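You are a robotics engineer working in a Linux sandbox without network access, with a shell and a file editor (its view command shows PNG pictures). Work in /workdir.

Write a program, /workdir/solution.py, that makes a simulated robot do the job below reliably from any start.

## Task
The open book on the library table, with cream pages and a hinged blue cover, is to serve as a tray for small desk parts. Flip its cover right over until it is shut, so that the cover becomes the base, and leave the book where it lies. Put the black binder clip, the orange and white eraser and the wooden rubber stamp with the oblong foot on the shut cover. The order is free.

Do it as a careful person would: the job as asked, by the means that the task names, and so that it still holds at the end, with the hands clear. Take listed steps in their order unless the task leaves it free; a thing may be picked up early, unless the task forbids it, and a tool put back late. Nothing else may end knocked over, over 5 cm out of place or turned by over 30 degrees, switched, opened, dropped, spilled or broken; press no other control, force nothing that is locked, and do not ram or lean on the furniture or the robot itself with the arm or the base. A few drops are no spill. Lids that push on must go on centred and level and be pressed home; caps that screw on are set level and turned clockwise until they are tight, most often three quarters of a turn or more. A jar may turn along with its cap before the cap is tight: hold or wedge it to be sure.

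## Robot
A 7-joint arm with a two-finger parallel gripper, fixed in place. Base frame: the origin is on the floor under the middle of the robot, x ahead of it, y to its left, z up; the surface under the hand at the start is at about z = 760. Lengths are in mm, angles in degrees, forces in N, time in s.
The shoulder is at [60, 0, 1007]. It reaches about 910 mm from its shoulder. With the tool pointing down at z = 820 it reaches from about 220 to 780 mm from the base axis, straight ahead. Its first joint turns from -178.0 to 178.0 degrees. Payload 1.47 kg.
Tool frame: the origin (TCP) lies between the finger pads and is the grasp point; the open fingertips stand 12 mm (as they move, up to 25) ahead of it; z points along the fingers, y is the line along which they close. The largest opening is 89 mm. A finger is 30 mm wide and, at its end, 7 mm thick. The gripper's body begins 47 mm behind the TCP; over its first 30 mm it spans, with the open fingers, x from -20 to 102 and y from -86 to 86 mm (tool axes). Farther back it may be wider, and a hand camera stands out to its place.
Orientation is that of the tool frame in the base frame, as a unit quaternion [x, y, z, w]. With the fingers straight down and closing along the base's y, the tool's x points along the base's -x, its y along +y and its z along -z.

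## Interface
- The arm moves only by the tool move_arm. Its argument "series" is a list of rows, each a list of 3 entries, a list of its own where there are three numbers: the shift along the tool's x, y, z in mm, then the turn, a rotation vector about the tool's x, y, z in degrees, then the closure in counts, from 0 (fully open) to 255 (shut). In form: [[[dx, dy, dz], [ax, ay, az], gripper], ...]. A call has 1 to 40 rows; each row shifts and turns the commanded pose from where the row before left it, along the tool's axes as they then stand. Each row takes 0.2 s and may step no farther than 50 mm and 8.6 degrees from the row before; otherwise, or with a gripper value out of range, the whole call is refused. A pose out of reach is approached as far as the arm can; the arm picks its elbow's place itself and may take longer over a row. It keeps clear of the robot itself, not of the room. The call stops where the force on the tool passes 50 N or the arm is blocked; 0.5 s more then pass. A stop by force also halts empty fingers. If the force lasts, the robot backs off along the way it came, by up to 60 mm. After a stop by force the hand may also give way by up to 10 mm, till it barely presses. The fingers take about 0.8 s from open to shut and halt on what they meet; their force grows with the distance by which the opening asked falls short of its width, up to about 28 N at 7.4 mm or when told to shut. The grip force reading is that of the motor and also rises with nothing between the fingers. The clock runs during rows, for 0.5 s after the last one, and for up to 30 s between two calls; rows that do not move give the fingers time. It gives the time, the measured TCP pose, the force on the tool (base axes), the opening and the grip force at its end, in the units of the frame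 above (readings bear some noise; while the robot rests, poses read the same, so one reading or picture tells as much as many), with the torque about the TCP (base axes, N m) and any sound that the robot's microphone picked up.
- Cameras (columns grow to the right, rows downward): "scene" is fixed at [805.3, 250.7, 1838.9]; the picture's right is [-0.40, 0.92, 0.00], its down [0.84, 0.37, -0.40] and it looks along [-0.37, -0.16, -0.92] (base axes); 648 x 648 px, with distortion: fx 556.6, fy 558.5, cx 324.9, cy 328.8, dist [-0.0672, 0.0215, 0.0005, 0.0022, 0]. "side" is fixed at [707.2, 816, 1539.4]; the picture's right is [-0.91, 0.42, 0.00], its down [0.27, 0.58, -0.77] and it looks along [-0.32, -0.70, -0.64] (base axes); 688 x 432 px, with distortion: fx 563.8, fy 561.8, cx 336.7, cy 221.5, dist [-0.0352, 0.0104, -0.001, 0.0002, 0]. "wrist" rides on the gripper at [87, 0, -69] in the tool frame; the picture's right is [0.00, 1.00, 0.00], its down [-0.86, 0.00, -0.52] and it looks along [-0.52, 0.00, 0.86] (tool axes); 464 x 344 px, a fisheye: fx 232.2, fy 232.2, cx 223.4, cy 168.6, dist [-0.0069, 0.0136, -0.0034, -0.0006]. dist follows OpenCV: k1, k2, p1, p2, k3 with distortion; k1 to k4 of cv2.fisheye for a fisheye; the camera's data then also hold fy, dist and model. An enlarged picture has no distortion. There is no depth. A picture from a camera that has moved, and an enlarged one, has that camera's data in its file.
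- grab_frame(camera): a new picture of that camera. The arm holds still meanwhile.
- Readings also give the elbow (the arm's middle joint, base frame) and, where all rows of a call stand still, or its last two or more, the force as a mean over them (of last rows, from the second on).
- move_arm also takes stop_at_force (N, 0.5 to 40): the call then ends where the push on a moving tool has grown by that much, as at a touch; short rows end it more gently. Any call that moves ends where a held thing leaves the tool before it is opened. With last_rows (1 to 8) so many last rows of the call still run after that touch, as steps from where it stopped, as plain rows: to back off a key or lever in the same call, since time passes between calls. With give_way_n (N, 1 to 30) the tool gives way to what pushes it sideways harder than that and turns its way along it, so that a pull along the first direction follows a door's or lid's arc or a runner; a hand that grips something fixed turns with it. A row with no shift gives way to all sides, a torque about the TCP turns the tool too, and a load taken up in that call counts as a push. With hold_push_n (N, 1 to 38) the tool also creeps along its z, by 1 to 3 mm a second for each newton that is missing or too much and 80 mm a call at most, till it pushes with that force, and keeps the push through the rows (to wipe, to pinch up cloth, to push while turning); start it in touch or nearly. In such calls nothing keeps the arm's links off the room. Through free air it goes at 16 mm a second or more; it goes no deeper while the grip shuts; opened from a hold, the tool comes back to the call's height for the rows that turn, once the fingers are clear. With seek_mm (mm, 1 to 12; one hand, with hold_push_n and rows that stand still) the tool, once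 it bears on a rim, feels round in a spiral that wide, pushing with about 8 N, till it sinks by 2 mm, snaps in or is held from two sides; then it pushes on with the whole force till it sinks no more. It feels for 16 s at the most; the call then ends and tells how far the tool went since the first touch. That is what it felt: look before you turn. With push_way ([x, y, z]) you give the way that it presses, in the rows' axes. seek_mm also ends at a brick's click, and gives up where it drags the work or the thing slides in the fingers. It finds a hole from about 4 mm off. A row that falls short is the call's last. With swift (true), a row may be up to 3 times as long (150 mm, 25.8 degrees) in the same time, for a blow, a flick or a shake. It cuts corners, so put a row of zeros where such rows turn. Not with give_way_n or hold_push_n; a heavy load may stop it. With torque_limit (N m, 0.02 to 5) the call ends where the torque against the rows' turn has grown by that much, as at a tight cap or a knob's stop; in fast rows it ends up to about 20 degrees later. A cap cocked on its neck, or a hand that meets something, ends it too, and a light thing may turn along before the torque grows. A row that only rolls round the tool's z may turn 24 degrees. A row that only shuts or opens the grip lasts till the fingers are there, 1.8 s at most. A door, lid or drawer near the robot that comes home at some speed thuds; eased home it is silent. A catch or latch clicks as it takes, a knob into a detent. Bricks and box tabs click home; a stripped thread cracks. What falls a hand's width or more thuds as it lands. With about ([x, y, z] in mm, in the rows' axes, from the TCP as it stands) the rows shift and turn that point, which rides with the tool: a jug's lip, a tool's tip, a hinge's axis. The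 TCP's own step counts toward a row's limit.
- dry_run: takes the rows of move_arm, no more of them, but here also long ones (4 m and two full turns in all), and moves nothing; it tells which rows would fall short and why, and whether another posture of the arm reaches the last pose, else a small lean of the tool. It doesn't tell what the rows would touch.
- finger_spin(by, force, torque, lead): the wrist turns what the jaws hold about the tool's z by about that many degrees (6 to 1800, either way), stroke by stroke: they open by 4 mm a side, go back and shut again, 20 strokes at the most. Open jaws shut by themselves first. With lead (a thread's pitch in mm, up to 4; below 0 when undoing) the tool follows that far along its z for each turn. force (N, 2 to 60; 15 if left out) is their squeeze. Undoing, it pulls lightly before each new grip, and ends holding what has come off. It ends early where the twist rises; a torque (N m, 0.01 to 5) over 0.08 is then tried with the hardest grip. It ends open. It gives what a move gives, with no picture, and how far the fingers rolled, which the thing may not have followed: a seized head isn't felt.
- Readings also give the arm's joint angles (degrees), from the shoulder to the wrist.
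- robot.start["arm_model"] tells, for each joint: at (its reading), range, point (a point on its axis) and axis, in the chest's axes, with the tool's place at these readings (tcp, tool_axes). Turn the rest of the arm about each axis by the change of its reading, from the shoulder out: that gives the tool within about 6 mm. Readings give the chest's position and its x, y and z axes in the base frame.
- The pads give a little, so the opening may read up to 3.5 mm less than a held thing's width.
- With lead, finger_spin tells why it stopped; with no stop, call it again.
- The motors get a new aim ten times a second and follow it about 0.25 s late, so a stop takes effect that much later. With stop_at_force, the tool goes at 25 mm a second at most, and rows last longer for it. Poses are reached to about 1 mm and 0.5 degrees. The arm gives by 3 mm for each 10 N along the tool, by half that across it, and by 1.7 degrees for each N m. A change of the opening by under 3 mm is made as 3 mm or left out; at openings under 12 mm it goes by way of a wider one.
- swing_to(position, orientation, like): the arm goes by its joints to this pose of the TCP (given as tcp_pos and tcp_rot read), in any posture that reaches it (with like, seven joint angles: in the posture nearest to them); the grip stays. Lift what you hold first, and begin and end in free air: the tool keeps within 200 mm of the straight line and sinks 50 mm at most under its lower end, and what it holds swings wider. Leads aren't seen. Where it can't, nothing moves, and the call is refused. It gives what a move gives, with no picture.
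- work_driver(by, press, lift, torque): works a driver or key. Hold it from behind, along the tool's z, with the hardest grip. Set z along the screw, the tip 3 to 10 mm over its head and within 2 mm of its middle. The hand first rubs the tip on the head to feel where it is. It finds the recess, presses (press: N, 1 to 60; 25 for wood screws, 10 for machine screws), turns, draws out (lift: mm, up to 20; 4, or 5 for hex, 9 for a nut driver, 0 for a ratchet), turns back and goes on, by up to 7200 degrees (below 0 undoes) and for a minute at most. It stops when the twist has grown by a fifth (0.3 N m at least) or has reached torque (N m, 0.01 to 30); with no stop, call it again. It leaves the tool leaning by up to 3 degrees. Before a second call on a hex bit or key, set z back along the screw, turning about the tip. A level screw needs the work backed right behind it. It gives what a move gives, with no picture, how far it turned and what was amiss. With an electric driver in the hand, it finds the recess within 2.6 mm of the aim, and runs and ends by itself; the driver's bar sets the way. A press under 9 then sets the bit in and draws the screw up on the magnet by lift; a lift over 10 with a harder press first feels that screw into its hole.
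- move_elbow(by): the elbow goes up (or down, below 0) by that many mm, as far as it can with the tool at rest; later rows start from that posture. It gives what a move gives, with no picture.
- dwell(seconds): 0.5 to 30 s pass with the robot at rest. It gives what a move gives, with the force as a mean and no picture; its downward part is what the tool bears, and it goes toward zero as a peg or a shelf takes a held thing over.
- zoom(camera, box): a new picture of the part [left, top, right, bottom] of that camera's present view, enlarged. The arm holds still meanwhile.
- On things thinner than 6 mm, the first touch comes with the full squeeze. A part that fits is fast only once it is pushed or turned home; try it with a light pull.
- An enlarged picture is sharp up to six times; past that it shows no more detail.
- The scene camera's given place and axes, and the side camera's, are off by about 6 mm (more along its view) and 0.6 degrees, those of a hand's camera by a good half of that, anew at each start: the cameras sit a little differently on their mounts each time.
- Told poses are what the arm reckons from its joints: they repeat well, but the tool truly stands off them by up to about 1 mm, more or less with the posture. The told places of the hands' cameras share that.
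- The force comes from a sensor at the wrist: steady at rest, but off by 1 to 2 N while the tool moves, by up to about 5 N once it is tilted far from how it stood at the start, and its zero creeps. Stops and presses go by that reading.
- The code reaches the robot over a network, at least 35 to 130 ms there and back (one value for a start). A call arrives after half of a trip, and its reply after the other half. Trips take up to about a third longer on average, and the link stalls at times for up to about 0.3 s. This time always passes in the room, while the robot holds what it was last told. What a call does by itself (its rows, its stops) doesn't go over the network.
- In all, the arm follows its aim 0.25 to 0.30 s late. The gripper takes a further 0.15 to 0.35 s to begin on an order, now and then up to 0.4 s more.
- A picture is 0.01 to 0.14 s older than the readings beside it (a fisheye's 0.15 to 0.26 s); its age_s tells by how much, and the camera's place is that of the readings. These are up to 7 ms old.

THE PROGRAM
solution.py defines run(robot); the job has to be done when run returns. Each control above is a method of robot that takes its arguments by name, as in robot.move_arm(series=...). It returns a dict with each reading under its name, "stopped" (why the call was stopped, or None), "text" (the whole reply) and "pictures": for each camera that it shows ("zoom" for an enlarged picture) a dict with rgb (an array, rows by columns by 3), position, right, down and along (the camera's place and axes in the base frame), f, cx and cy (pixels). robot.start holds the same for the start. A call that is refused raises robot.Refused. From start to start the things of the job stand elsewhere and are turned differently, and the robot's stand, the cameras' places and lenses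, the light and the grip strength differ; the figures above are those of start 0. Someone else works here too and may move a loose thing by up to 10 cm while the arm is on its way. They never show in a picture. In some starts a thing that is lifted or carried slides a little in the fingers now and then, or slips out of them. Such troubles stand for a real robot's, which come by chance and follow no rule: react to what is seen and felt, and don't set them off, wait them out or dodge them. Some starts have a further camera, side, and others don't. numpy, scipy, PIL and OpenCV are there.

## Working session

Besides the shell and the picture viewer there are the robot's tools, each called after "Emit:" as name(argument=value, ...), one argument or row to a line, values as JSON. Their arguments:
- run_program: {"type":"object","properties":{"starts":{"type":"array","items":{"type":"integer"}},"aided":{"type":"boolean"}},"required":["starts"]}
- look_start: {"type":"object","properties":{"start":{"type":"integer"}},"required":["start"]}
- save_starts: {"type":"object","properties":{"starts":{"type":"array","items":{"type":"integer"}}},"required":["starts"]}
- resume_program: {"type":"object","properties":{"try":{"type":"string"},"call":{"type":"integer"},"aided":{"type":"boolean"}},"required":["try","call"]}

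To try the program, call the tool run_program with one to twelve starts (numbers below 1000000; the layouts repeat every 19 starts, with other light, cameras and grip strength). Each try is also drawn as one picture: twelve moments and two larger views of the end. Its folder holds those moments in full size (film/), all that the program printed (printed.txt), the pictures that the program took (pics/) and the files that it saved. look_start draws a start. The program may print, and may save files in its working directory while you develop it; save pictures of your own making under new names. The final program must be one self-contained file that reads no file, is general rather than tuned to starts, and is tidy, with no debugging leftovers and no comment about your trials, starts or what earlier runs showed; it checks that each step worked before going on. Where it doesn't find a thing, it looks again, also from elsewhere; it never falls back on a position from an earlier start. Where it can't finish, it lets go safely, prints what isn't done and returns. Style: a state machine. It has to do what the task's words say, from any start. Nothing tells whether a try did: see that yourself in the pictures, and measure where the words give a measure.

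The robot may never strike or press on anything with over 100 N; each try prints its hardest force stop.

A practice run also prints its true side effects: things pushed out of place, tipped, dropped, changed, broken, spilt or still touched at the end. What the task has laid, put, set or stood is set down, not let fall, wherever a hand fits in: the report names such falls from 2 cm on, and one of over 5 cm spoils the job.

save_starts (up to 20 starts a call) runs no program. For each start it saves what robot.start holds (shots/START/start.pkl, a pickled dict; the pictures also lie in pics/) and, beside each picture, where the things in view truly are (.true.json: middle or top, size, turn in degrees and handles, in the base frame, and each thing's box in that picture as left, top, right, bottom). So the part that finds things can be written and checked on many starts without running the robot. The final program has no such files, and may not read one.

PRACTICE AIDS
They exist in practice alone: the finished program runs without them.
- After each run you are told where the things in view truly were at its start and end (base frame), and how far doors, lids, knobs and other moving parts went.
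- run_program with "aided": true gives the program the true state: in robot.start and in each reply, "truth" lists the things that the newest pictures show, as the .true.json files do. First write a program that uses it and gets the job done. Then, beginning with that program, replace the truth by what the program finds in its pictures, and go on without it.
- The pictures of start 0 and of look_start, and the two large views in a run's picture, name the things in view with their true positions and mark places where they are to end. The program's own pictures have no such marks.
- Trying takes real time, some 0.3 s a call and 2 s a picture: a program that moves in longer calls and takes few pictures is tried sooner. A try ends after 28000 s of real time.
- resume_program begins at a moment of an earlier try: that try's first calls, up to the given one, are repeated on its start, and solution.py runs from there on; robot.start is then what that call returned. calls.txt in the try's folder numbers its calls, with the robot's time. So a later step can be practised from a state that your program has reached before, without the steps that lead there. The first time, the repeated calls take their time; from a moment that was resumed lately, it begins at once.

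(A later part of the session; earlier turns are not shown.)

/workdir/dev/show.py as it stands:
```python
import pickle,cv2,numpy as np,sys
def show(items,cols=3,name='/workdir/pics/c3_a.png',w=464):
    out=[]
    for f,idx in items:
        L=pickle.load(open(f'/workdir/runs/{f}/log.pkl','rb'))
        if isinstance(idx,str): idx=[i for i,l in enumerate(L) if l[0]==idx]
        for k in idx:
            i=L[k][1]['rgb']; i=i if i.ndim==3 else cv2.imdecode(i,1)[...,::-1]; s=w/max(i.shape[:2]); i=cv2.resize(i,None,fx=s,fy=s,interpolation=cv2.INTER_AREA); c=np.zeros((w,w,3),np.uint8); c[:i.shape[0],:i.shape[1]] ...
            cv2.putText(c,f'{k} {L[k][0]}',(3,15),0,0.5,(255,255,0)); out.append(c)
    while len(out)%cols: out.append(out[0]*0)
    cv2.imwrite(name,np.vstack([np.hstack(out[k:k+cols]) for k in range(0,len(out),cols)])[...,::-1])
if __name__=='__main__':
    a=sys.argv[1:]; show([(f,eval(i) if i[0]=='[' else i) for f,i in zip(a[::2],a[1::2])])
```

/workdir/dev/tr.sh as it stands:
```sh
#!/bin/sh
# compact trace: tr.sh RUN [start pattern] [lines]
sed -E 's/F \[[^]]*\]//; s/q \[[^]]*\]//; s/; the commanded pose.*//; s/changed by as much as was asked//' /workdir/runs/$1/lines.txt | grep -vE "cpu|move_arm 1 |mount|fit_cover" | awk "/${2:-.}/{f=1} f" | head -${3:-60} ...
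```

Emit:
run_program(
  starts=[71,72,73,74,75,76,77,78],
  aided=true,
)

```text
start 71: the program ran to its end; ended at 398 s after 239 calls; force stops 0; side effects: stamp was dropped, not set down; rubber stamp was let fall 8 cm into its place; picture: runs/029_start71/film.png
truly, at the start (base frame, mm): book cover middle [354.0, 410.0, 883.0], turned to 185.0 degrees (shut 0.0, open 185.0); binder clip middle [520.0, 164.0, 768.0], turned 161.0 degrees; eraser middle [765.0, -8.0, 766.0], turned -90.0 degrees; rubber stamp middle [644.0, 82.0, 799.0], turned 137.0 degrees
truly, at the end (base frame, mm): book cover middle [451.0, 314.0, 882.0], turned to -0.0 degrees (shut 0.0, open 185.0); binder clip middle [413.0, 279.0, 902.0], turned -135.0 degrees; eraser middle [491.0, 356.0, 878.0], turned 134.0 degrees; rubber stamp middle [527.0, 304.0, 776.0], turned 22.0 degrees; book middle [446.0, 315.0, 869.0], turned -46.0 degrees; lid middle [408.0, 302.0, 847.0], turned -45.0 degrees; biscuit tin middle [408.0, 302.0, 802.0], turned -45.0 degrees
truly, parts that move: book cover turns from 0 (shut) to 185 (open) degrees: 185 at the start, -0 to 185 on the way, -0 at the end; left table drawer slides from 0 (shut) to 281 (open) mm: 0 at the start, 0 to 0 on the way, 0 at the end; kitchen scale tare button slides from 0 (shut) to 2 (open) mm: -0 at the start, -0 to -0 on the way, -0 at the end; kettle switch turns from 0 (shut) to 14 (open) degrees: 0 at the start, 0 to 0 on the way, 0 at the end
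GRIP: the eraser was not between the fingers
drop eraser row 4/32 at [707.0, 86.0, 845.0] yaw -120 -> [701.0, 32.0, 771.0] yaw -101.0 tilt 90
CARRY: the part slipped out of the fingers
drop binder row 18/30 at [467.0, 264.0, 912.0] yaw 174 -> [621.0, 204.0, 768.0] yaw 104.0 tilt 0
CARRY: the part slipped out of the fingers
drop rubber row 8/15 at [561.0, 269.0, 892.0] yaw 136 -> [527.0, 304.0, 776.0] yaw 22.0 tilt 89
CARRY: the part slipped out of the fingers
PUSH_FREE: no way to take the rubber stamp where it lies
PUSH_FREE: no way to take the rubber stamp where it lies
PUSH_FREE: no way to take the rubber stamp where it lies
PUSH_FREE: no way to take the rubber stamp where it lies
Not done: the rubber stamp is not upright on the cover
pr fb ca sh in fp ai ai gr fp ai ai gr ca re in fp ai ai gr ca se fp ai ai gr ca se fp ai ai gr ca se fp ai ai gr ca se in fp ai ai gr ca re in fp ai ai gr ca se in fp ai ai gr ca re in fp ai pu re in fp ai pu re in fp ai pu re in fp ai pu re in fp in

start 72: the program ran to its end; ended at 460 s after 287 calls; force stops 0; side effects: none; picture: runs/029_start72/film.png
truly, at the start (base frame, mm): book cover middle [319.0, 445.0, 883.0], turned to 185.0 degrees (shut 0.0, open 185.0); binder clip middle [525.0, 71.0, 768.0], turned 113.0 degrees; eraser middle [526.0, 221.0, 766.0], turned -66.0 degrees; rubber stamp middle [604.0, 10.0, 799.0], turned -133.0 degrees; book middle [411.0, 351.0, 870.0], turned -45.0 degrees; lid middle [373.0, 337.0, 848.0], turned -45.0 degrees
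truly, at the end (base frame, mm): book cover middle [416.0, 349.0, 882.0], turned to -0.0 degrees (shut 0.0, open 185.0); binder clip middle [378.0, 310.0, 902.0], turned 47.0 degrees; eraser middle [457.0, 389.0, 878.0], turned 134.0 degrees; rubber stamp middle [419.0, 354.0, 922.0], turned -45.0 degrees; book middle [411.0, 351.0, 869.0], turned -46.0 degrees; lid middle [373.0, 337.0, 847.0], turned -45.0 degrees; biscuit tin middle [373.0, 337.0, 802.0], turned -45.0 degrees
truly, parts that move: book cover turns from 0 (shut) to 185 (open) degrees: 185 at the start, -0 to 185 on the way, -0 at the end; kitchen scale tare button slides from 0 (shut) to 2 (open) mm: -0 at the start, -0 to -0 on the way, -0 at the end
drop eraser row 3/10 at [509.0, 313.0, 893.0] yaw -55 -> [518.0, 246.0, 771.0] yaw -50.0 tilt 90
CARRY: the part slipped out of the fingers
drop binder row 11/15 at [401.0, 309.0, 920.0] yaw 138 -> [479.0, 262.0, 768.0] yaw 181.0 tilt 0
CARRY: the part slipped out of the fingers
drop rubber row 6/17 at [611.0, 87.0, 802.0] yaw 61 -> [609.0, 13.0, 799.0] yaw -130.0 tilt 0
CARRY: the part slipped out of the fingers
Done: the book is shut, with all three parts on it.
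pr fb ca sh in fp ai ai gr ca re in fp ai ai gr ca se fp ai ai ai ai ai gr ca se fp ai ai gr ca se in fp ai ai gr ca re in fp ai fp ai ai ai fp ai ai fp ai ai ai ai fp ai fp ai fp ai ai gr ca se in fp ai ai gr ca re in fp ai ai gr ca se in

start 73: the program ran to its end; ended at 337 s after 208 calls; force stops 0; side effects: eraser tipped; eraser was dropped, not set down; eraser was let fall 12 cm into its place; picture: runs/029_start73/film.png
truly, at the start (base frame, mm): book cover middle [319.0, 375.0, 883.0], turned to 185.0 degrees (shut 0.0, open 185.0); binder clip middle [513.0, -32.0, 768.0], turned 86.0 degrees; eraser middle [602.0, -78.0, 766.0], turned 72.0 degrees; rubber stamp middle [510.0, 190.0, 799.0], turned -48.0 degrees
truly, at the end (base frame, mm): 
truly, parts that move: book cover turns from 0 (shut) to 185 (open) degrees: 185 at the start, -0 to 185 on the way, -0 at the end; kitchen scale tare button slides from 0 (shut) to 2 (open) mm: -0 at the start, -0 to -0 on the way, -0 at the end
GRIP: the eraser was not between the fingers
drop eraser row 23/29 at [487.0, 288.0, 888.0] yaw -33 -> [535.0, 206.0, 766.0] yaw 135.0 tilt 180
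CARRY: the part slipped out of the fingers
GRIP: the eraser was not between the fingers
GRIP: the arm fell short of its goal
PUSH_FREE: no way to take the eraser where it lies
PUSH_FREE: no way to take the eraser where it lies
PUSH_FREE: no way to take the eraser where it lies
drop binder row 4/14 at [532.0, 132.0, 856.0] yaw 157 -> [513.0, -32.0, 768.0] yaw 176.0 tilt 0
CARRY: the part slipped out of the fingers
drop rubber row 5/11 at [466.0, 231.0, 901.0] yaw 139 -> [490.0, 201.0, 799.0] yaw -36.0 tilt 0
CARRY: the part slipped out of the fingers
Not done: the eraser is not upright on the cover
pr fb ca sh in fp ai ai gr fp ai ai gr ca re in fp ai ai gr re in fp ai pu re in fp ai pu re in fp ai pu re in fp in fp ai ai gr ca re in fp ai ai gr ca se in fp ai ai gr ca re in fp ai ai gr ca se fp ai ai gr ca se in

start 74: the program ran to its end; ended at 390 s after 229 calls; force stops 0; side effects: binder clip was dropped, not set down; binder clip was let fall 11 cm into its place; picture: runs/029_start74/film.png
truly, at the start (base frame, mm): book cover middle [354.0, 481.0, 883.0], turned to 185.0 degrees (shut 0.0, open 185.0); binder clip middle [522.0, 197.0, 768.0], turned -76.0 degrees; eraser middle [774.0, 34.0, 766.0], turned -78.0 degrees; rubber stamp middle [582.0, 272.0, 799.0], turned 68.0 degrees
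truly, at the end (base frame, mm): book cover middle [451.0, 385.0, 882.0], turned to -0.0 degrees (shut 0.0, open 185.0); binder clip middle [554.0, 438.0, 768.0], turned 146.0 degrees; eraser middle [492.0, 425.0, 878.0], turned -46.0 degrees; rubber stamp middle [460.0, 388.0, 921.0], turned 135.0 degrees; book middle [446.0, 386.0, 869.0], turned -46.0 degrees; lid middle [408.0, 373.0, 847.0], turned -45.0 degrees; biscuit tin middle [408.0, 373.0, 802.0], turned -45.0 degrees
truly, parts that move: book cover turns from 0 (shut) to 185 (open) degrees: 185 at the start, -0 to 185 on the way, -0 at the end; left table drawer slides from 0 (shut) to 281 (open) mm: 0 at the start, 0 to 0 on the way, 0 at the end; kitchen scale tare button slides from 0 (shut) to 2 (open) mm: -0 at the start, -0 to -0 on the way, -0 at the end; kettle switch turns from 0 (shut) to 14 (open) degrees: 0 at the start, 0 to 0 on the way, 0 at the end
drop eraser row 9/21 at [641.0, 300.0, 802.0] yaw -59 -> [676.0, 248.0, 771.0] yaw -95.0 tilt 90
CARRY: the part slipped out of the fingers
GRIP: the binder clip was not between the fingers
drop binder row 14/23 at [520.0, 353.0, 898.0] yaw -24 -> [575.0, 392.0, 768.0] yaw -85.0 tilt 0
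CARRY: the part slipped out of the fingers
PUSH_FREE: no way to take the binder clip where it lies
PUSH_FREE: no way to take the binder clip where it lies
PUSH_FREE: no way to take the binder clip where it lies
drop rubber row 5/17 at [550.0, 343.0, 899.0] yaw -84 -> [647.0, 323.0, 776.0] yaw 90.0 tilt 89
CARRY: the part slipped out of the fingers
Not done: the binder clip is not upright on the cover
pr fb ca sh in fp ai ai gr ca re in fp ai ai gr ca se fp ai ai gr ca se in fp ai ai gr fp ai ai ai gr ca re in fp ai pu re in fp ai pu fp ai pu re in fp ai pu re in fp in fp ai ai gr ca re in fp ai ai gr ca se fp ai ai gr ca se fp ai ai gr ca se in

start 75: the program ran to its end; ended at 242 s after 162 calls; force stops 1, the hardest at 104 N; side effects: none; picture: runs/029_start75/film.png
truly, at the start (base frame, mm): book cover middle [354.0, 410.0, 883.0], turned to 185.0 degrees (shut 0.0, open 185.0); binder clip middle [740.0, -59.0, 768.0], turned 79.0 degrees; eraser middle [584.0, 235.0, 766.0], turned -24.0 degrees; rubber stamp middle [614.0, 45.0, 799.0], turned -74.0 degrees; book middle [446.0, 316.0, 870.0], turned -45.0 degrees; lid middle [408.0, 302.0, 848.0], turned -45.0 degrees; biscuit tin middle [408.0, 302.0, 802.0], turned -45.0 degrees
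truly, at the end (base frame, mm): book cover middle [451.0, 314.0, 882.0], turned to -0.0 degrees (shut 0.0, open 185.0); binder clip middle [412.0, 281.0, 902.0], turned 45.0 degrees; eraser middle [494.0, 351.0, 878.0], turned -45.0 degrees; rubber stamp middle [459.0, 320.0, 921.0], turned -45.0 degrees; book middle [446.0, 315.0, 869.0], turned -46.0 degrees; lid middle [408.0, 302.0, 847.0], turned -45.0 degrees; biscuit tin middle [408.0, 302.0, 802.0], turned -45.0 degrees
truly, parts that move: book cover turns from 0 (shut) to 185 (open) degrees: 185 at the start, -0 to 185 on the way, -0 at the end; kitchen scale tare button slides from 0 (shut) to 2 (open) mm: -0 at the start, -0 to -0 on the way, -0 at the end; kettle switch turns from 0 (shut) to 14 (open) degrees: 0 at the start, 0 to 0 on the way, 0 at the end
drop eraser row 7/10 at [495.0, 357.0, 892.0] yaw -46 -> [541.0, 320.0, 871.0] yaw -40.0 tilt 12
CARRY: the part slipped out of the fingers
drop binder row 8/20 at [616.0, 203.0, 803.0] yaw 146 -> [644.0, 171.0, 768.0] yaw 145.0 tilt 0
CARRY: the part slipped out of the fingers
drop rubber row 3/15 at [626.0, 84.0, 798.0] yaw 112 -> [625.0, 59.0, 799.0] yaw -78.0 tilt 0
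CARRY: the part slipped out of the fingers
Done: the book is shut, with all three parts on it.
pr fb ca sh in fp ai ai gr ca re in fp ai ai gr ca se in fp ai ai gr ca re in fp ai ai ai ai gr ca se in fp ai ai gr ca re in fp ai ai gr ca se in

start 76: the program ran to its end; ended at 461 s after 252 calls; force stops 0; side effects: none; picture: runs/029_start76/film.png
truly, at the start (base frame, mm): book cover middle [390.0, 375.0, 883.0], turned to 185.0 degrees (shut 0.0, open 185.0); binder clip middle [745.0, -38.0, 768.0], turned -167.0 degrees; eraser middle [626.0, -43.0, 766.0], turned -17.0 degrees; rubber stamp middle [763.0, -211.0, 799.0], turned 118.0 degrees; book middle [481.0, 281.0, 870.0], turned -45.0 degrees; lid middle [443.0, 267.0, 848.0], turned -45.0 degrees; biscuit tin middle [443.0, 267.0, 802.0], turned -45.0 degrees
truly, at the end (base frame, mm): book cover middle [486.0, 279.0, 882.0], turned to -0.0 degrees (shut 0.0, open 185.0); binder clip middle [450.0, 243.0, 901.0], turned -135.0 degrees; eraser middle [524.0, 322.0, 878.0], turned 135.0 degrees; rubber stamp middle [498.0, 285.0, 920.0], turned 136.0 degrees; book middle [482.0, 280.0, 869.0], turned -46.0 degrees; lid middle [443.0, 267.0, 847.0], turned -45.0 degrees; biscuit tin middle [443.0, 267.0, 802.0], turned -45.0 degrees
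truly, parts that move: book cover turns from 0 (shut) to 185 (open) degrees: 185 at the start, -0 to 185 on the way, -0 at the end; kitchen scale tare button slides from 0 (shut) to 2 (open) mm: -0 at the start, -0 to -0 on the way, -0 at the end; kettle switch turns from 0 (shut) to 14 (open) degrees: 0 at the start, 0 to 0 on the way, 0 at the end
drop eraser row 3/17 at [659.0, 103.0, 801.0] yaw -26 -> [661.0, 46.0, 766.0] yaw -2.0 tilt 180
CARRY: the part slipped out of the fingers
CARRY: the part slipped out of the fingers
drop binder row 13/18 at [518.0, 233.0, 908.0] yaw -51 -> [611.0, 179.0, 768.0] yaw -64.0 tilt 0
CARRY: the part slipped out of the fingers
drop rubber row 8/23 at [729.0, 88.0, 800.0] yaw -57 -> [711.0, -45.0, 776.0] yaw 141.0 tilt 89
CARRY: the part slipped out of the fingers
SET_DOWN: the rubber stamp met nothing where it was to stand
RECOVER: the part slipped out of the fingers
Done: the book is shut, with all three parts on it.
pr fb ca sh in fp ai ai gr ca re in fp ai ai gr ca re in fp ai ai gr ca se fp ai ai gr ca se fp ai ai gr ca se fp ai ai gr ca se in fp ai ai gr ca re in fp ai ai gr ca se in fp ai ai gr ca re in fp ai ai gr ca se re re in fp ai ai gr ca se fp ai ai gr ca se in

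start 77: the program ran to its end; ended at 247 s after 149 calls; force stops 0; side effects: none; picture: runs/029_start77/film.png
truly, at the start (base frame, mm): book cover middle [354.0, 481.0, 883.0], turned to 185.0 degrees (shut 0.0, open 185.0); binder clip middle [738.0, -7.0, 768.0], turned 64.0 degrees; eraser middle [486.0, 114.0, 766.0], turned -164.0 degrees; rubber stamp middle [521.0, 260.0, 799.0], turned 23.0 degrees
truly, at the end (base frame, mm): book cover middle [451.0, 385.0, 882.0], turned to -0.0 degrees (shut 0.0, open 185.0); binder clip middle [414.0, 349.0, 902.0], turned 42.0 degrees; eraser middle [491.0, 424.0, 878.0], turned 134.0 degrees; rubber stamp middle [457.0, 391.0, 921.0], turned 136.0 degrees; book middle [446.0, 386.0, 869.0], turned -46.0 degrees; lid middle [408.0, 373.0, 847.0], turned -45.0 degrees; biscuit tin middle [408.0, 373.0, 802.0], turned -45.0 degrees
truly, parts that move: book cover turns from 0 (shut) to 185 (open) degrees: 185 at the start, -0 to 185 on the way, -0 at the end; left table drawer slides from 0 (shut) to 281 (open) mm: 0 at the start, 0 to 0 on the way, 0 at the end; middle table drawer slides from 0 (shut) to 281 (open) mm: 0 at the start, 0 to 0 on the way, 0 at the end; kitchen scale tare button slides from 0 (shut) to 2 (open) mm: -0 at the start, -0 to -0 on the way, -0 at the end; kettle switch turns from 0 (shut) to 14 (open) degrees: 0 at the start, 0 to 0 on the way, 0 at the end; right table drawer slides from 0 (shut) to 281 (open) mm: 0 at the start, 0 to 0 on the way, 0 at the end
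drop eraser row 3/14 at [571.0, 214.0, 856.0] yaw 178 -> [543.0, 170.0, 766.0] yaw -180.0 tilt 0
CARRY: the part slipped out of the fingers
drop binder row 13/20 at [542.0, 310.0, 898.0] yaw 138 -> [582.0, 292.0, 768.0] yaw 126.0 tilt 0
CARRY: the part slipped out of the fingers
drop rubber row 8/24 at [531.0, 327.0, 893.0] yaw -112 -> [541.0, 309.0, 799.0] yaw 24.0 tilt 0
CARRY: the part slipped out of the fingers
Done: the book is shut, with all three parts on it.
pr fb ca sh in fp ai ai gr ca re in fp ai ai gr ca se in fp ai ai gr ca re in fp ai ai gr ca se in fp ai ai gr ca re in fp ai ai gr ca se in

start 78: the program ran to its end; ended at 294 s after 177 calls; force stops 0; side effects: none; picture: runs/029_start78/film.png
truly, at the start (base frame, mm): book cover middle [425.0, 410.0, 883.0], turned to 185.0 degrees (shut 0.0, open 185.0); binder clip middle [717.0, -58.0, 768.0], turned -149.0 degrees; eraser middle [561.0, 173.0, 766.0], turned 66.0 degrees; rubber stamp middle [840.0, 44.0, 799.0], turned -12.0 degrees; book middle [517.0, 316.0, 870.0], turned -45.0 degrees; lid middle [479.0, 302.0, 848.0], turned -45.0 degrees
truly, at the end (base frame, mm): book cover middle [522.0, 314.0, 882.0], turned to -0.0 degrees (shut 0.0, open 185.0); binder clip middle [486.0, 277.0, 901.0], turned -135.0 degrees; eraser middle [561.0, 355.0, 878.0], turned 134.0 degrees; rubber stamp middle [531.0, 321.0, 921.0], turned 133.0 degrees; book middle [517.0, 315.0, 869.0], turned -46.0 degrees; lid middle [479.0, 302.0, 847.0], turned -45.0 degrees; biscuit tin middle [479.0, 302.0, 802.0], turned -45.0 degrees
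truly, parts that move: book cover turns from 0 (shut) to 185 (open) degrees: 185 at the start, -0 to 185 on the way, -0 at the end; kitchen scale tare button slides from 0 (shut) to 2 (open) mm: -0 at the start, -0 to -0 on the way, -0 at the end; kettle switch turns from 0 (shut) to 14 (open) degrees: 0 at the start, 0 to 0 on the way, 0 at the end
GRIP: the eraser was not between the fingers
drop eraser row 13/27 at [622.0, 224.0, 875.0] yaw 3 -> [623.0, 196.0, 766.0] yaw 18.0 tilt 0
CARRY: the part slipped out of the fingers
drop binder row 11/18 at [629.0, 243.0, 896.0] yaw -50 -> [653.0, 219.0, 768.0] yaw -66.0 tilt 0
CARRY: the part slipped out of the fingers
drop rubber row 7/17 at [706.0, 267.0, 835.0] yaw 148 -> [757.0, 168.0, 776.0] yaw -11.0 tilt 91
CARRY: the part slipped out of the fingers
Done: the book is shut, with all three parts on it.
pr fb ca sh in fp ai ai gr fp ai ai gr ca re in fp ai ai gr ca se in fp ai ai gr ca re in fp ai ai gr ca se in fp ai ai gr ca re in fp ai ai gr ca se fp ai ai gr ca se in
```

```bash
cd /workdir; grep -n "stopped" runs/029_start75/lines.txt | grep -v "changed by as much" | cut -c1-330; echo; awk '/>> carry eraser/{f=1} f' runs/029_start75/lines.txt | grep -v cpu | head -24 | cut -c1-230
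```

```text
207:   call 135 move_arm 6 203.7 [626.8, 84.7, 864.3] F [-0.1, 0.2, 0.3] w 47.6 q [31, 29, -27, 99, 15, 57, -8] stopped in row 4: the force on the tool passed its limit at 104 N (the readings are from after the stop); the commanded pose is now the measured one 

>> carry eraser call 39 pic 19
   call 40 move_arm 10 67.7 [499.6, 360.0, 917.4] F [-0.3, 0.8, 0.1] w 44.0 q [37, 32, 1, 80, 2, 81, 83]  
   call 41 dwell 0 69.7 [499.5, 359.6, 917.8] F [-0.1, 0.5, 0.4] w 44.0 q [37, 32, 1, 80, 2, 81, 83]  
   drop eraser row 7/10 at [495.0, 357.0, 892.0] yaw -46 -> [541.0, 320.0, 871.0] yaw -40.0 tilt 12
>> recover eraser call 42 pic 20
   call 43 move_arm 4 71.1 [510.3, 365.3, 971.1] F [0.1, 0.2, 0.0] w 0.0 q [37, 34, 1, 68, 2, 90, 84]  
>> inspect call 43 pic 20
   call 44 move_arm 18 75.3 [417.9, 290.4, 1131.9] F [-0.2, 0.4, -0.6] w 0.0 q [32, -12, 6, 106, 2, 74, -1]  
   call 45 move_arm 1 77.1 [418.5, 290.4, 1132.1] F [-0.2, 0.2, -0.4] w 88.8 q [32, -12, 6, 106, 2, 74, -1]  
   fit_cover cover 0.9 [-0.0, 0.1, 0.5] [-0.4, 1.8, -3.0]
   fit eraser upright q0.88 [542.6, 321.1, 866.3] [('uprigh', 1479), ('left s', 1160), ('sleeve', 458)] ('err', [1.6, 1.1, -4.7], 'tilt', 12)
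   call 48 move_arm 5 79.2 [485.7, 206.5, 1109.5] F [-0.4, 0.1, -0.3] w 88.8 q [25, -4, -12, 102, 27, 82, -27]  
   fit_cover cover 0.89 [0.3, -0.2, -1.3] [-0.1, 1.6, -4.3]
   fit eraser upright q0.91 [542.4, 323.0, 865.4] [('uprigh', 1597), ('left s', 1345), ('sleeve', 308)] ('err', [1.4, 3.0, -5.6], 'tilt', 12)
   call 51 move_arm 9 82.0 [352.1, 373.2, 1106.2] F [-0.2, 0.1, 0.0] w 88.8 q [38, -4, 26, 102, -26, 81, 27]  
   fit_cover cover 0.83 [-2.2, 1.9, 3.1] [-2.3, 3.5, -1.2]
   fit eraser upright q0.79 [541.3, 322.0, 869.3] [('uprigh', 1062), ('left s', 720), ('bare e', 696)] ('err', [0.3, 2.0, -1.7], 'tilt', 12)
   call 54 move_arm 6 84.3 [479.1, 341.7, 1133.6] F [-0.1, 0.1, 0.1] w 88.8 q [28, 24, 18, 57, -7, 106, 4]  
   fit_cover cover 0.88 [1.9, -4.5, -1.2] [-0.4, -1.0, -2.4]
   fit eraser upright q0.91 [541.7, 318.8, 865.8] [('uprigh', 1504), ('left s', 914), ('sleeve', 797)] ('err', [0.7, -1.2, -5.2], 'tilt', 12)
   cover err [-0.4, -1.0, -2.4] shut True mount [0.2, 0.9, 4.8, 0.3, -0.2, -0.1] tin ([409.6, 302.4, 843.5], 97) []
>> find_part eraser call 57 pic 29
   call 58 move_arm 4 86.5 [479.3, 277.8, 1091.3] F [0.3, 0.5, 0.1] w 88.8 q [18, -11, 14, 114, 4, 57, -3]  
   fit eraser upright q0.93 [541.9, 321.2, 865.7] [('uprigh', 1626), ('left s', 1192), ('sleeve', 480)] ('err', [0.9, 1.2, -5.3], 'tilt', 12)
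```

```bash
cd /workdir; dev/tr.sh 029_start73 "drop eraser" 44 | cut -c1-185; python dev/show.py 029_start73 "aim eraser" 029_start73 "grip eraser" 029_start73 "find_part eraser"
```

```text
   drop eraser row 23/29 at [487.0, 288.0, 888.0] yaw -33 -> [535.0, 206.0, 766.0] yaw 135.0 tilt 180
>> recover eraser call 56 pic 25
   call 57 move_arm 4 100.8 [500.3, 296.0, 967.6]  w 0.0   
>> inspect call 57 pic 25
   call 58 move_arm 16 104.6 [384.1, 254.9, 1134.2]  w 0.0   
   fit eraser left side q0.62 [512.9, 228.2, 877.7] [('left s', 549), ('uprigh', 449), ('bare e', 146)] ('err', [-22.1, 22.2, 111.7], 'tilt', 180)
>> find_part eraser call 62 pic 28
   call 63 move_arm 12 110.8 [527.9, -19.5, 991.7]  w 88.8   
   call 65 move_arm 4 112.3 [527.4, -17.9, 1110.5]  w 88.8   
   call 66 swing_to 0 113.9 [527.1, -17.9, 1110.3]  w 88.8   
   call 67 move_arm 8 116.1 [479.6, 168.4, 963.9]  w 88.8   
   fit eraser upright q0.94 [535.1, 204.0, 766.0] [('uprigh', 1583), ('left s', 925), ('sleeve', 542)] ('err', [0.1, -2.0, 0.0], 'tilt', 180)
>> aim eraser call 69 pic 31
   call 70 move_arm 10 121.0 [570.9, 211.6, 875.4]  w 88.8   
   fit eraser upright q0.88 [535.9, 204.2, 766.0] [('uprigh', 1493), ('left s', 1363), ('bare e', 87)] ('err', [0.9, -1.8, 0.0], 'tilt', 180)
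   plan w 62 89.0 tilt 23 roll -21 -99 over -91 -> left side [610.0, 230.0, 11.6]
>> aim eraser call 72 pic 33
   call 73 move_arm 2 124.4 [564.9, 208.7, 877.5]  w 88.8   
   plan w 62 89.0 tilt 19 roll -23 -100 over -110 -> left side [610.0, 230.0, 12.1]
>> grip eraser call 73 pic 33
   call 74 move_arm 18 128.6 [537.0, 203.4, 792.1]  w 88.8   
   call 78 move_arm 5 135.2 [563.3, 208.0, 872.8]  w 88.8   
>> recover eraser call 78 pic 34
   call 79 move_arm 4 136.6 [581.9, 210.7, 924.9]  w 88.8   
>> inspect call 79 pic 34
   call 80 move_arm 8 139.6 [384.7, 254.8, 1134.5]  w 88.8   
   fit eraser left side q0.51 [492.9, 241.8, 880.6] [('left s', 273), ('uprigh', 117), ('bare e', 72)] ('err', [-14.1, 19.8, 114.6], 'tilt', 180)
   fit eraser upright q0.00 [190.6, 262.6, 932.4] [('uprigh', 0), ('left s', 0), ('sleeve', 0)] ('err', [-316.4, 40.6, 166.4], 'tilt', 180)
>> find_part eraser call 83 pic 37
   call 84 move_arm 5 143.2 [466.7, 175.2, 991.4]  w 88.8   
   fit eraser upright q0.93 [507.8, 221.6, 766.0] [('uprigh', 1523), ('left s', 896), ('sleeve', 444)] ('err', [0.8, -0.4, 0.0], 'tilt', 180)
>> aim eraser call 86 pic 39
>> push_free eraser call 86 pic 39
>> recover eraser call 86 pic 39
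   call 87 move_arm 4 152.9 [448.8, 167.6, 1043.2]  w 88.8   
>> inspect call 87 pic 39
   call 88 move_arm 5 154.5 [383.3, 254.8, 1133.8]  w 88.8   
   fit eraser left side q0.50 [490.9, 241.8, 881.4] [('left s', 264), ('uprigh', 81), ('bare e', 79)] ('err', [-16.1, 19.8, 115.4], 'tilt', 180)
>> find_part eraser call 91 pic 42
   call 92 move_arm 5 157.3 [440.7, 188.6, 991.1]  w 88.8   
   fit eraser upright q0.94 [507.2, 221.7, 766.0] [('uprigh', 1579), ('left s', 915), ('sleeve', 357)] ('err', [0.2, -0.3, 0.0], 'tilt', 180)
>> aim eraser call 94 pic 44
>> push_free eraser call 94 pic 44
>> recover eraser call 94 pic 44
```

```bash
cd /workdir; sed -n 196,222p runs/029_start75/lines.txt | grep -v cpu | cut -c1-260; echo; grep -E "call 7[4-8] " runs/029_start73/lines.txt | cut -c1-150; grep -E "call 5[5-9] " runs/025_start64/lines.txt | cut -c1-150; python dev/show.py 029_start73 "[32,33]" 025_start64 "[27]"
```

```text
   plan w 31 59 tilt 0 roll 3 8 over -151 -> upright [-0.0, 0.0, 39.0]
>> aim rubber stamp call 130 pic 62
   call 131 move_arm 2 196.2 [614.9, 44.9, 917.1] F [0.4, 0.7, 0.0] w 59.6 q [31, 22, -31, 100, 13, 62, -8]  
   plan w 31 59 tilt 0 roll 0 8 over -151 -> upright [-0.0, 0.0, 39.0]
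>> grip rubber stamp call 131 pic 62
   call 132 move_arm 19 200.6 [614.1, 45.4, 825.8] F [0.0, 0.3, 0.0] w 59.6 q [29, 29, -28, 106, 17, 49, -11]  
   call 134 move_arm 1 202.3 [614.2, 45.2, 826.2] F [0.1, 0.2, 0.2] w 30.8 q [29, 29, -28, 106, 17, 49, -11]  
>> carry rubber stamp call 134 pic 63
   call 135 move_arm 6 203.7 [626.8, 84.7, 864.3] F [-0.1, 0.2, 0.3] w 47.6 q [31, 29, -27, 99, 15, 57, -8] stopped in row 4: the force on the tool passed its limit at 104 N (the readings are from after the stop); the commanded pose is now the measured one 
   call 136 dwell 0 205.8 [626.5, 84.9, 864.1] F [-0.3, 0.8, -0.1] w 29.1 q [31, 29, -27, 99, 15, 57, -8]  
   drop rubber row 3/15 at [626.0, 84.0, 798.0] yaw 112 -> [625.0, 59.0, 799.0] yaw -78.0 tilt 0
>> recover rubber stamp call 137 pic 64
   call 138 move_arm 4 207.2 [627.4, 84.5, 918.9] F [0.4, 0.7, -0.4] w 0.0 q [31, 25, -27, 95, 12, 64, -6]  
>> inspect call 138 pic 64
   call 139 move_arm 11 210.2 [418.5, 290.9, 1132.2] F [0.2, 0.9, -0.4] w 0.0 q [51, -12, -10, 106, -2, 74, 2]  
   call 140 move_arm 1 212.0 [418.6, 290.4, 1132.1] F [-0.1, 0.8, 0.1] w 88.8 q [51, -12, -10, 106, -2, 74, 2]  
   fit_cover cover 0.93 [-0.0, -0.0, -0.0] [-0.3, 1.9, -3.5]
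   fit eraser upright q0.90 [494.5, 352.2, 872.3] [('uprigh', 1550), ('left s', 1253), ('sleeve', 344)] ('err', [0.5, 1.2, -5.7], 'tilt', 12)
   fit binder clip upright q0.94 [412.1, 281.6, 897.8] [('uprigh', 909), ('back', 643), ('left s', 366)] ('err', [0.1, 0.6, -4.2], 'tilt', 12)
   cover err [-0.3, 1.9, -3.5] shut True mount [0.2, 0.9, 4.8, 0.3, -0.2, -0.1] tin ([409.6, 302.4, 843.5], 97) ['eraser', 'binder clip']
>> find_part rubber stamp call 143 pic 67

   call 74 move_arm 18 128.6 [537.0, 203.4, 792.1] F [0.5, 0.3, 0.1] w 88.8 q [18, 36, 4, 95, 3, 68, -25]  
   call 76 move_arm 1 131.3 [539.3, 203.6, 796.2] F [1.6, 0.1, 6.3] w 0.0 q [18, 36, 4, 94, 3, 68, -25]  
   call 77 move_arm 1 133.6 [538.9, 203.7, 796.0] F [0.1, 0.3, 0.0] w 88.8 q [18, 36, 4, 94, 3, 68, -25]  
   call 78 move_arm 5 135.2 [563.3, 208.0, 872.8] F [-0.2, 0.1, -0.2] w 88.8 q [18, 35, 4, 82, 2, 81, -24]  
>> recover eraser call 78 pic 34
   call 55 move_arm 18 95.0 [587.1, 243.4, 792.8] F [-0.1, 0.0, 0.0] w 88.7 q [26, 48, 7, 75, -20, 77, -61]  
   call 57 move_arm 1 97.0 [589.3, 244.1, 798.3] F [1.0, 0.4, 7.6] w 0.0 q [26, 48, 7, 74, -20, 77, -61]  
   call 58 move_arm 1 99.3 [589.0, 244.1, 798.0] F [-0.3, 0.1, -0.2] w 88.7 q [26, 48, 7, 74, -20, 77, -61]  
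   call 59 move_arm 5 100.9 [597.2, 277.8, 869.4] F [-0.1, -0.2, -0.5] w 88.7 q [29, 50, 7, 58, -19, 92, -63]  
>> recover eraser call 59 pic 28
```

View /workdir/pics/c3_a.png

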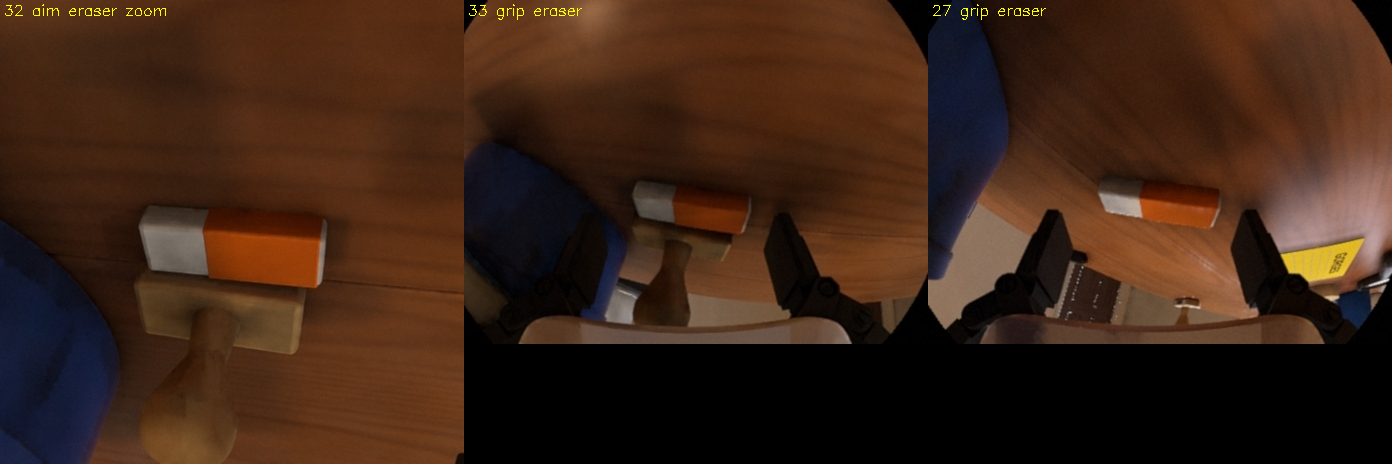

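```bash
cd /workdir; for f in runs/0*/lines.txt; do awk -v f=$(basename $(dirname $f)) '/^>> /{st=$2" "$3; prev=last} /call .* move_arm/{ if ($0 ~ /left the tool|passed its limit|blocked/) {print f, st, "| from", last, "|", $0}; last=$6$7$8 }' $f; done | sed -E 's/q \[[^]]*\]//; s/; the commanded.*//; s/\(the readings.*//' | cut -c1-230
```

```text
011_start12 carry binder | from [648.7,-33.7,787.3] |    call 66 move_arm 29 111.4 [674.5, 153.4, 846.5] F [0.2, -0.2, 0.1] w 0.0  stopped in row 15: the held thing left the tool
014_start8 carry rubber | from [585.4,-80.8,825.9] |    call 84 move_arm 22 152.6 [608.1, 242.6, 874.5] F [-0.2, 0.4, 0.1] w 0.0  stopped in row 13: the held thing left the tool
015_start15 carry binder | from [539.0,77.7,789.0] |    call 69 move_arm 17 121.9 [553.4, 138.7, 828.8] F [-0.3, -0.1, 0.2] w 0.0  stopped in row 4: the held thing left the tool
017_start20 carry binder | from [736.4,-18.0,789.2] |    call 122 move_arm 35 239.6 [736.4, -18.2, 826.9] F [-0.4, -0.1, 0.1] w 0.0  stopped in row 9: the held thing left the tool
018_start40 carry eraser | from [560.2,170.6,791.4] |    call 42 move_arm 12 70.8 [574.1, 181.6, 852.0] F [0.1, 0.1, -0.2] w 0.0  stopped in row 4: the held thing left the tool
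018_start42 carry eraser | from [671.5,-48.7,785.5] |    call 44 move_arm 32 79.8 [686.3, -18.4, 826.2] F [0.1, -0.2, 0.3] w 0.0  stopped in row 4: the held thing left the tool
018_start42 carry eraser | from [672.6,-48.8,787.2] |    call 65 move_arm 35 114.2 [688.6, 110.7, 826.3] F [0.4, 0.1, 0.1] w 0.0  stopped in row 13: the held thing left the tool
020_start49 carry binder | from [623.7,124.1,785.4] |    call 105 move_arm 27 173.2 [608.6, 204.6, 825.4] F [-0.2, -0.5, -0.3] w 0.0  stopped in row 9: the held thing left the tool
021_start51 carry rubber | from [642.8,-157.5,826.6] |    call 84 move_arm 25 147.6 [558.6, 214.4, 873.6] F [-0.3, 0.1, 0.0] w 0.0  stopped in row 16: the held thing left the tool
021_start54 carry eraser | from [601.6,-77.0,785.6] |    call 42 move_arm 35 75.7 [628.1, 59.0, 834.9] F [0.3, -0.3, 0.1] w 0.0  stopped in row 12: the held thing left the tool
021_start56 carry binder | from [754.6,-63.5,785.6] |    call 63 move_arm 22 107.9 [657.4, 171.4, 834.8] F [-0.1, 0.0, -0.2] w 0.0  stopped in row 11: the held thing left the tool
021_start67 carry binder | from [566.9,68.4,785.3] |    call 66 move_arm 15 112.8 [580.5, 232.6, 879.6] F [-0.1, -0.1, -0.3] w 0.0  stopped in row 9: the held thing left the tool
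022_start64 recover eraser | from [492.2,356.4,885.1] |    call 91 move_arm 26 173.9 [510.5, 242.9, 853.6] F [0.9, 0.2, 2.5] w 61.9  stopped in row 26: the force on the tool passed its limit at 63 N 
029_start72 carry rubber | from [602.2,8.4,827.7] |    call 258 move_arm 9 415.5 [612.9, 89.0, 868.6] F [0.1, 0.5, 0.1] w 0.0  stopped in row 4: the held thing left the tool
029_start75 carry rubber | from [614.2,45.2,826.2] |    call 135 move_arm 6 203.7 [626.8, 84.7, 864.3] F [-0.1, 0.2, 0.3] w 47.6  stopped in row 4: the force on the tool passed its limit at 104 N 
029_start76 carry eraser | from [659.1,45.6,785.2] |    call 59 move_arm 17 100.4 [659.9, 57.8, 815.6] F [0.7, 0.1, 0.0] w 0.0  stopped in row 12: the held thing left the tool
029_start76 recover rubber | from [711.4,-30.6,809.7] |    call 208 move_arm 11 379.7 [711.5, -30.2, 915.5] F [0.6, 0.2, -0.3] w 0.0  stopped in row 4: the held thing left the tool
```

```bash
cd /workdir && ls && ls src dev && wc -l src/*.py && cat dev/build.sh && cat src/[a-z]_*.py | diff - dev/final_v2.py && echo same
```

```text
dev
pics
runs
shots
solution.py
src
start0
dev:
aid.py
build.sh
core.py
e1.py
e2.py
e3.py
e4.py
e5.py
e6.py
feat.pkl
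final_v1.py
final_v2.py
hook.py
m.png
m0.png
m1.png
m1.py
m2.png
mont.py
ortho.py
show.py
src_ctx3
src_ctx4
stats.py
sub.py
t1.py
t10.py
t11.py
t12.py
t13.py
t14.pkl
t14.py
t15.py
t16.py
t17.py
t18.py
t19.py
t2.py
t20.py
t21.py
t22.py
t23.py
t24.py
t25.py
t3.py
t4.py
t5.py
t6.py
t7.py
t8.py
t9.py
tlib.py
tr.sh
x1.py
x2.py
x3.py

src:
a_head.py
b_parts.py
c_see.py
d_hand.py
e_plan.py
f_robot.py
g_job.py
  124 src/a_head.py
  106 src/b_parts.py
  443 src/c_see.py
   93 src/d_hand.py
  347 src/e_plan.py
  148 src/f_robot.py
  408 src/g_job.py
 1669 total
#!/bin/sh
cd /workdir; cat src/[a-z]_*.py "$@" > solution.py; python -c "import ast;ast.parse(open('solution.py').read())" && wc -l solution.py
same
```

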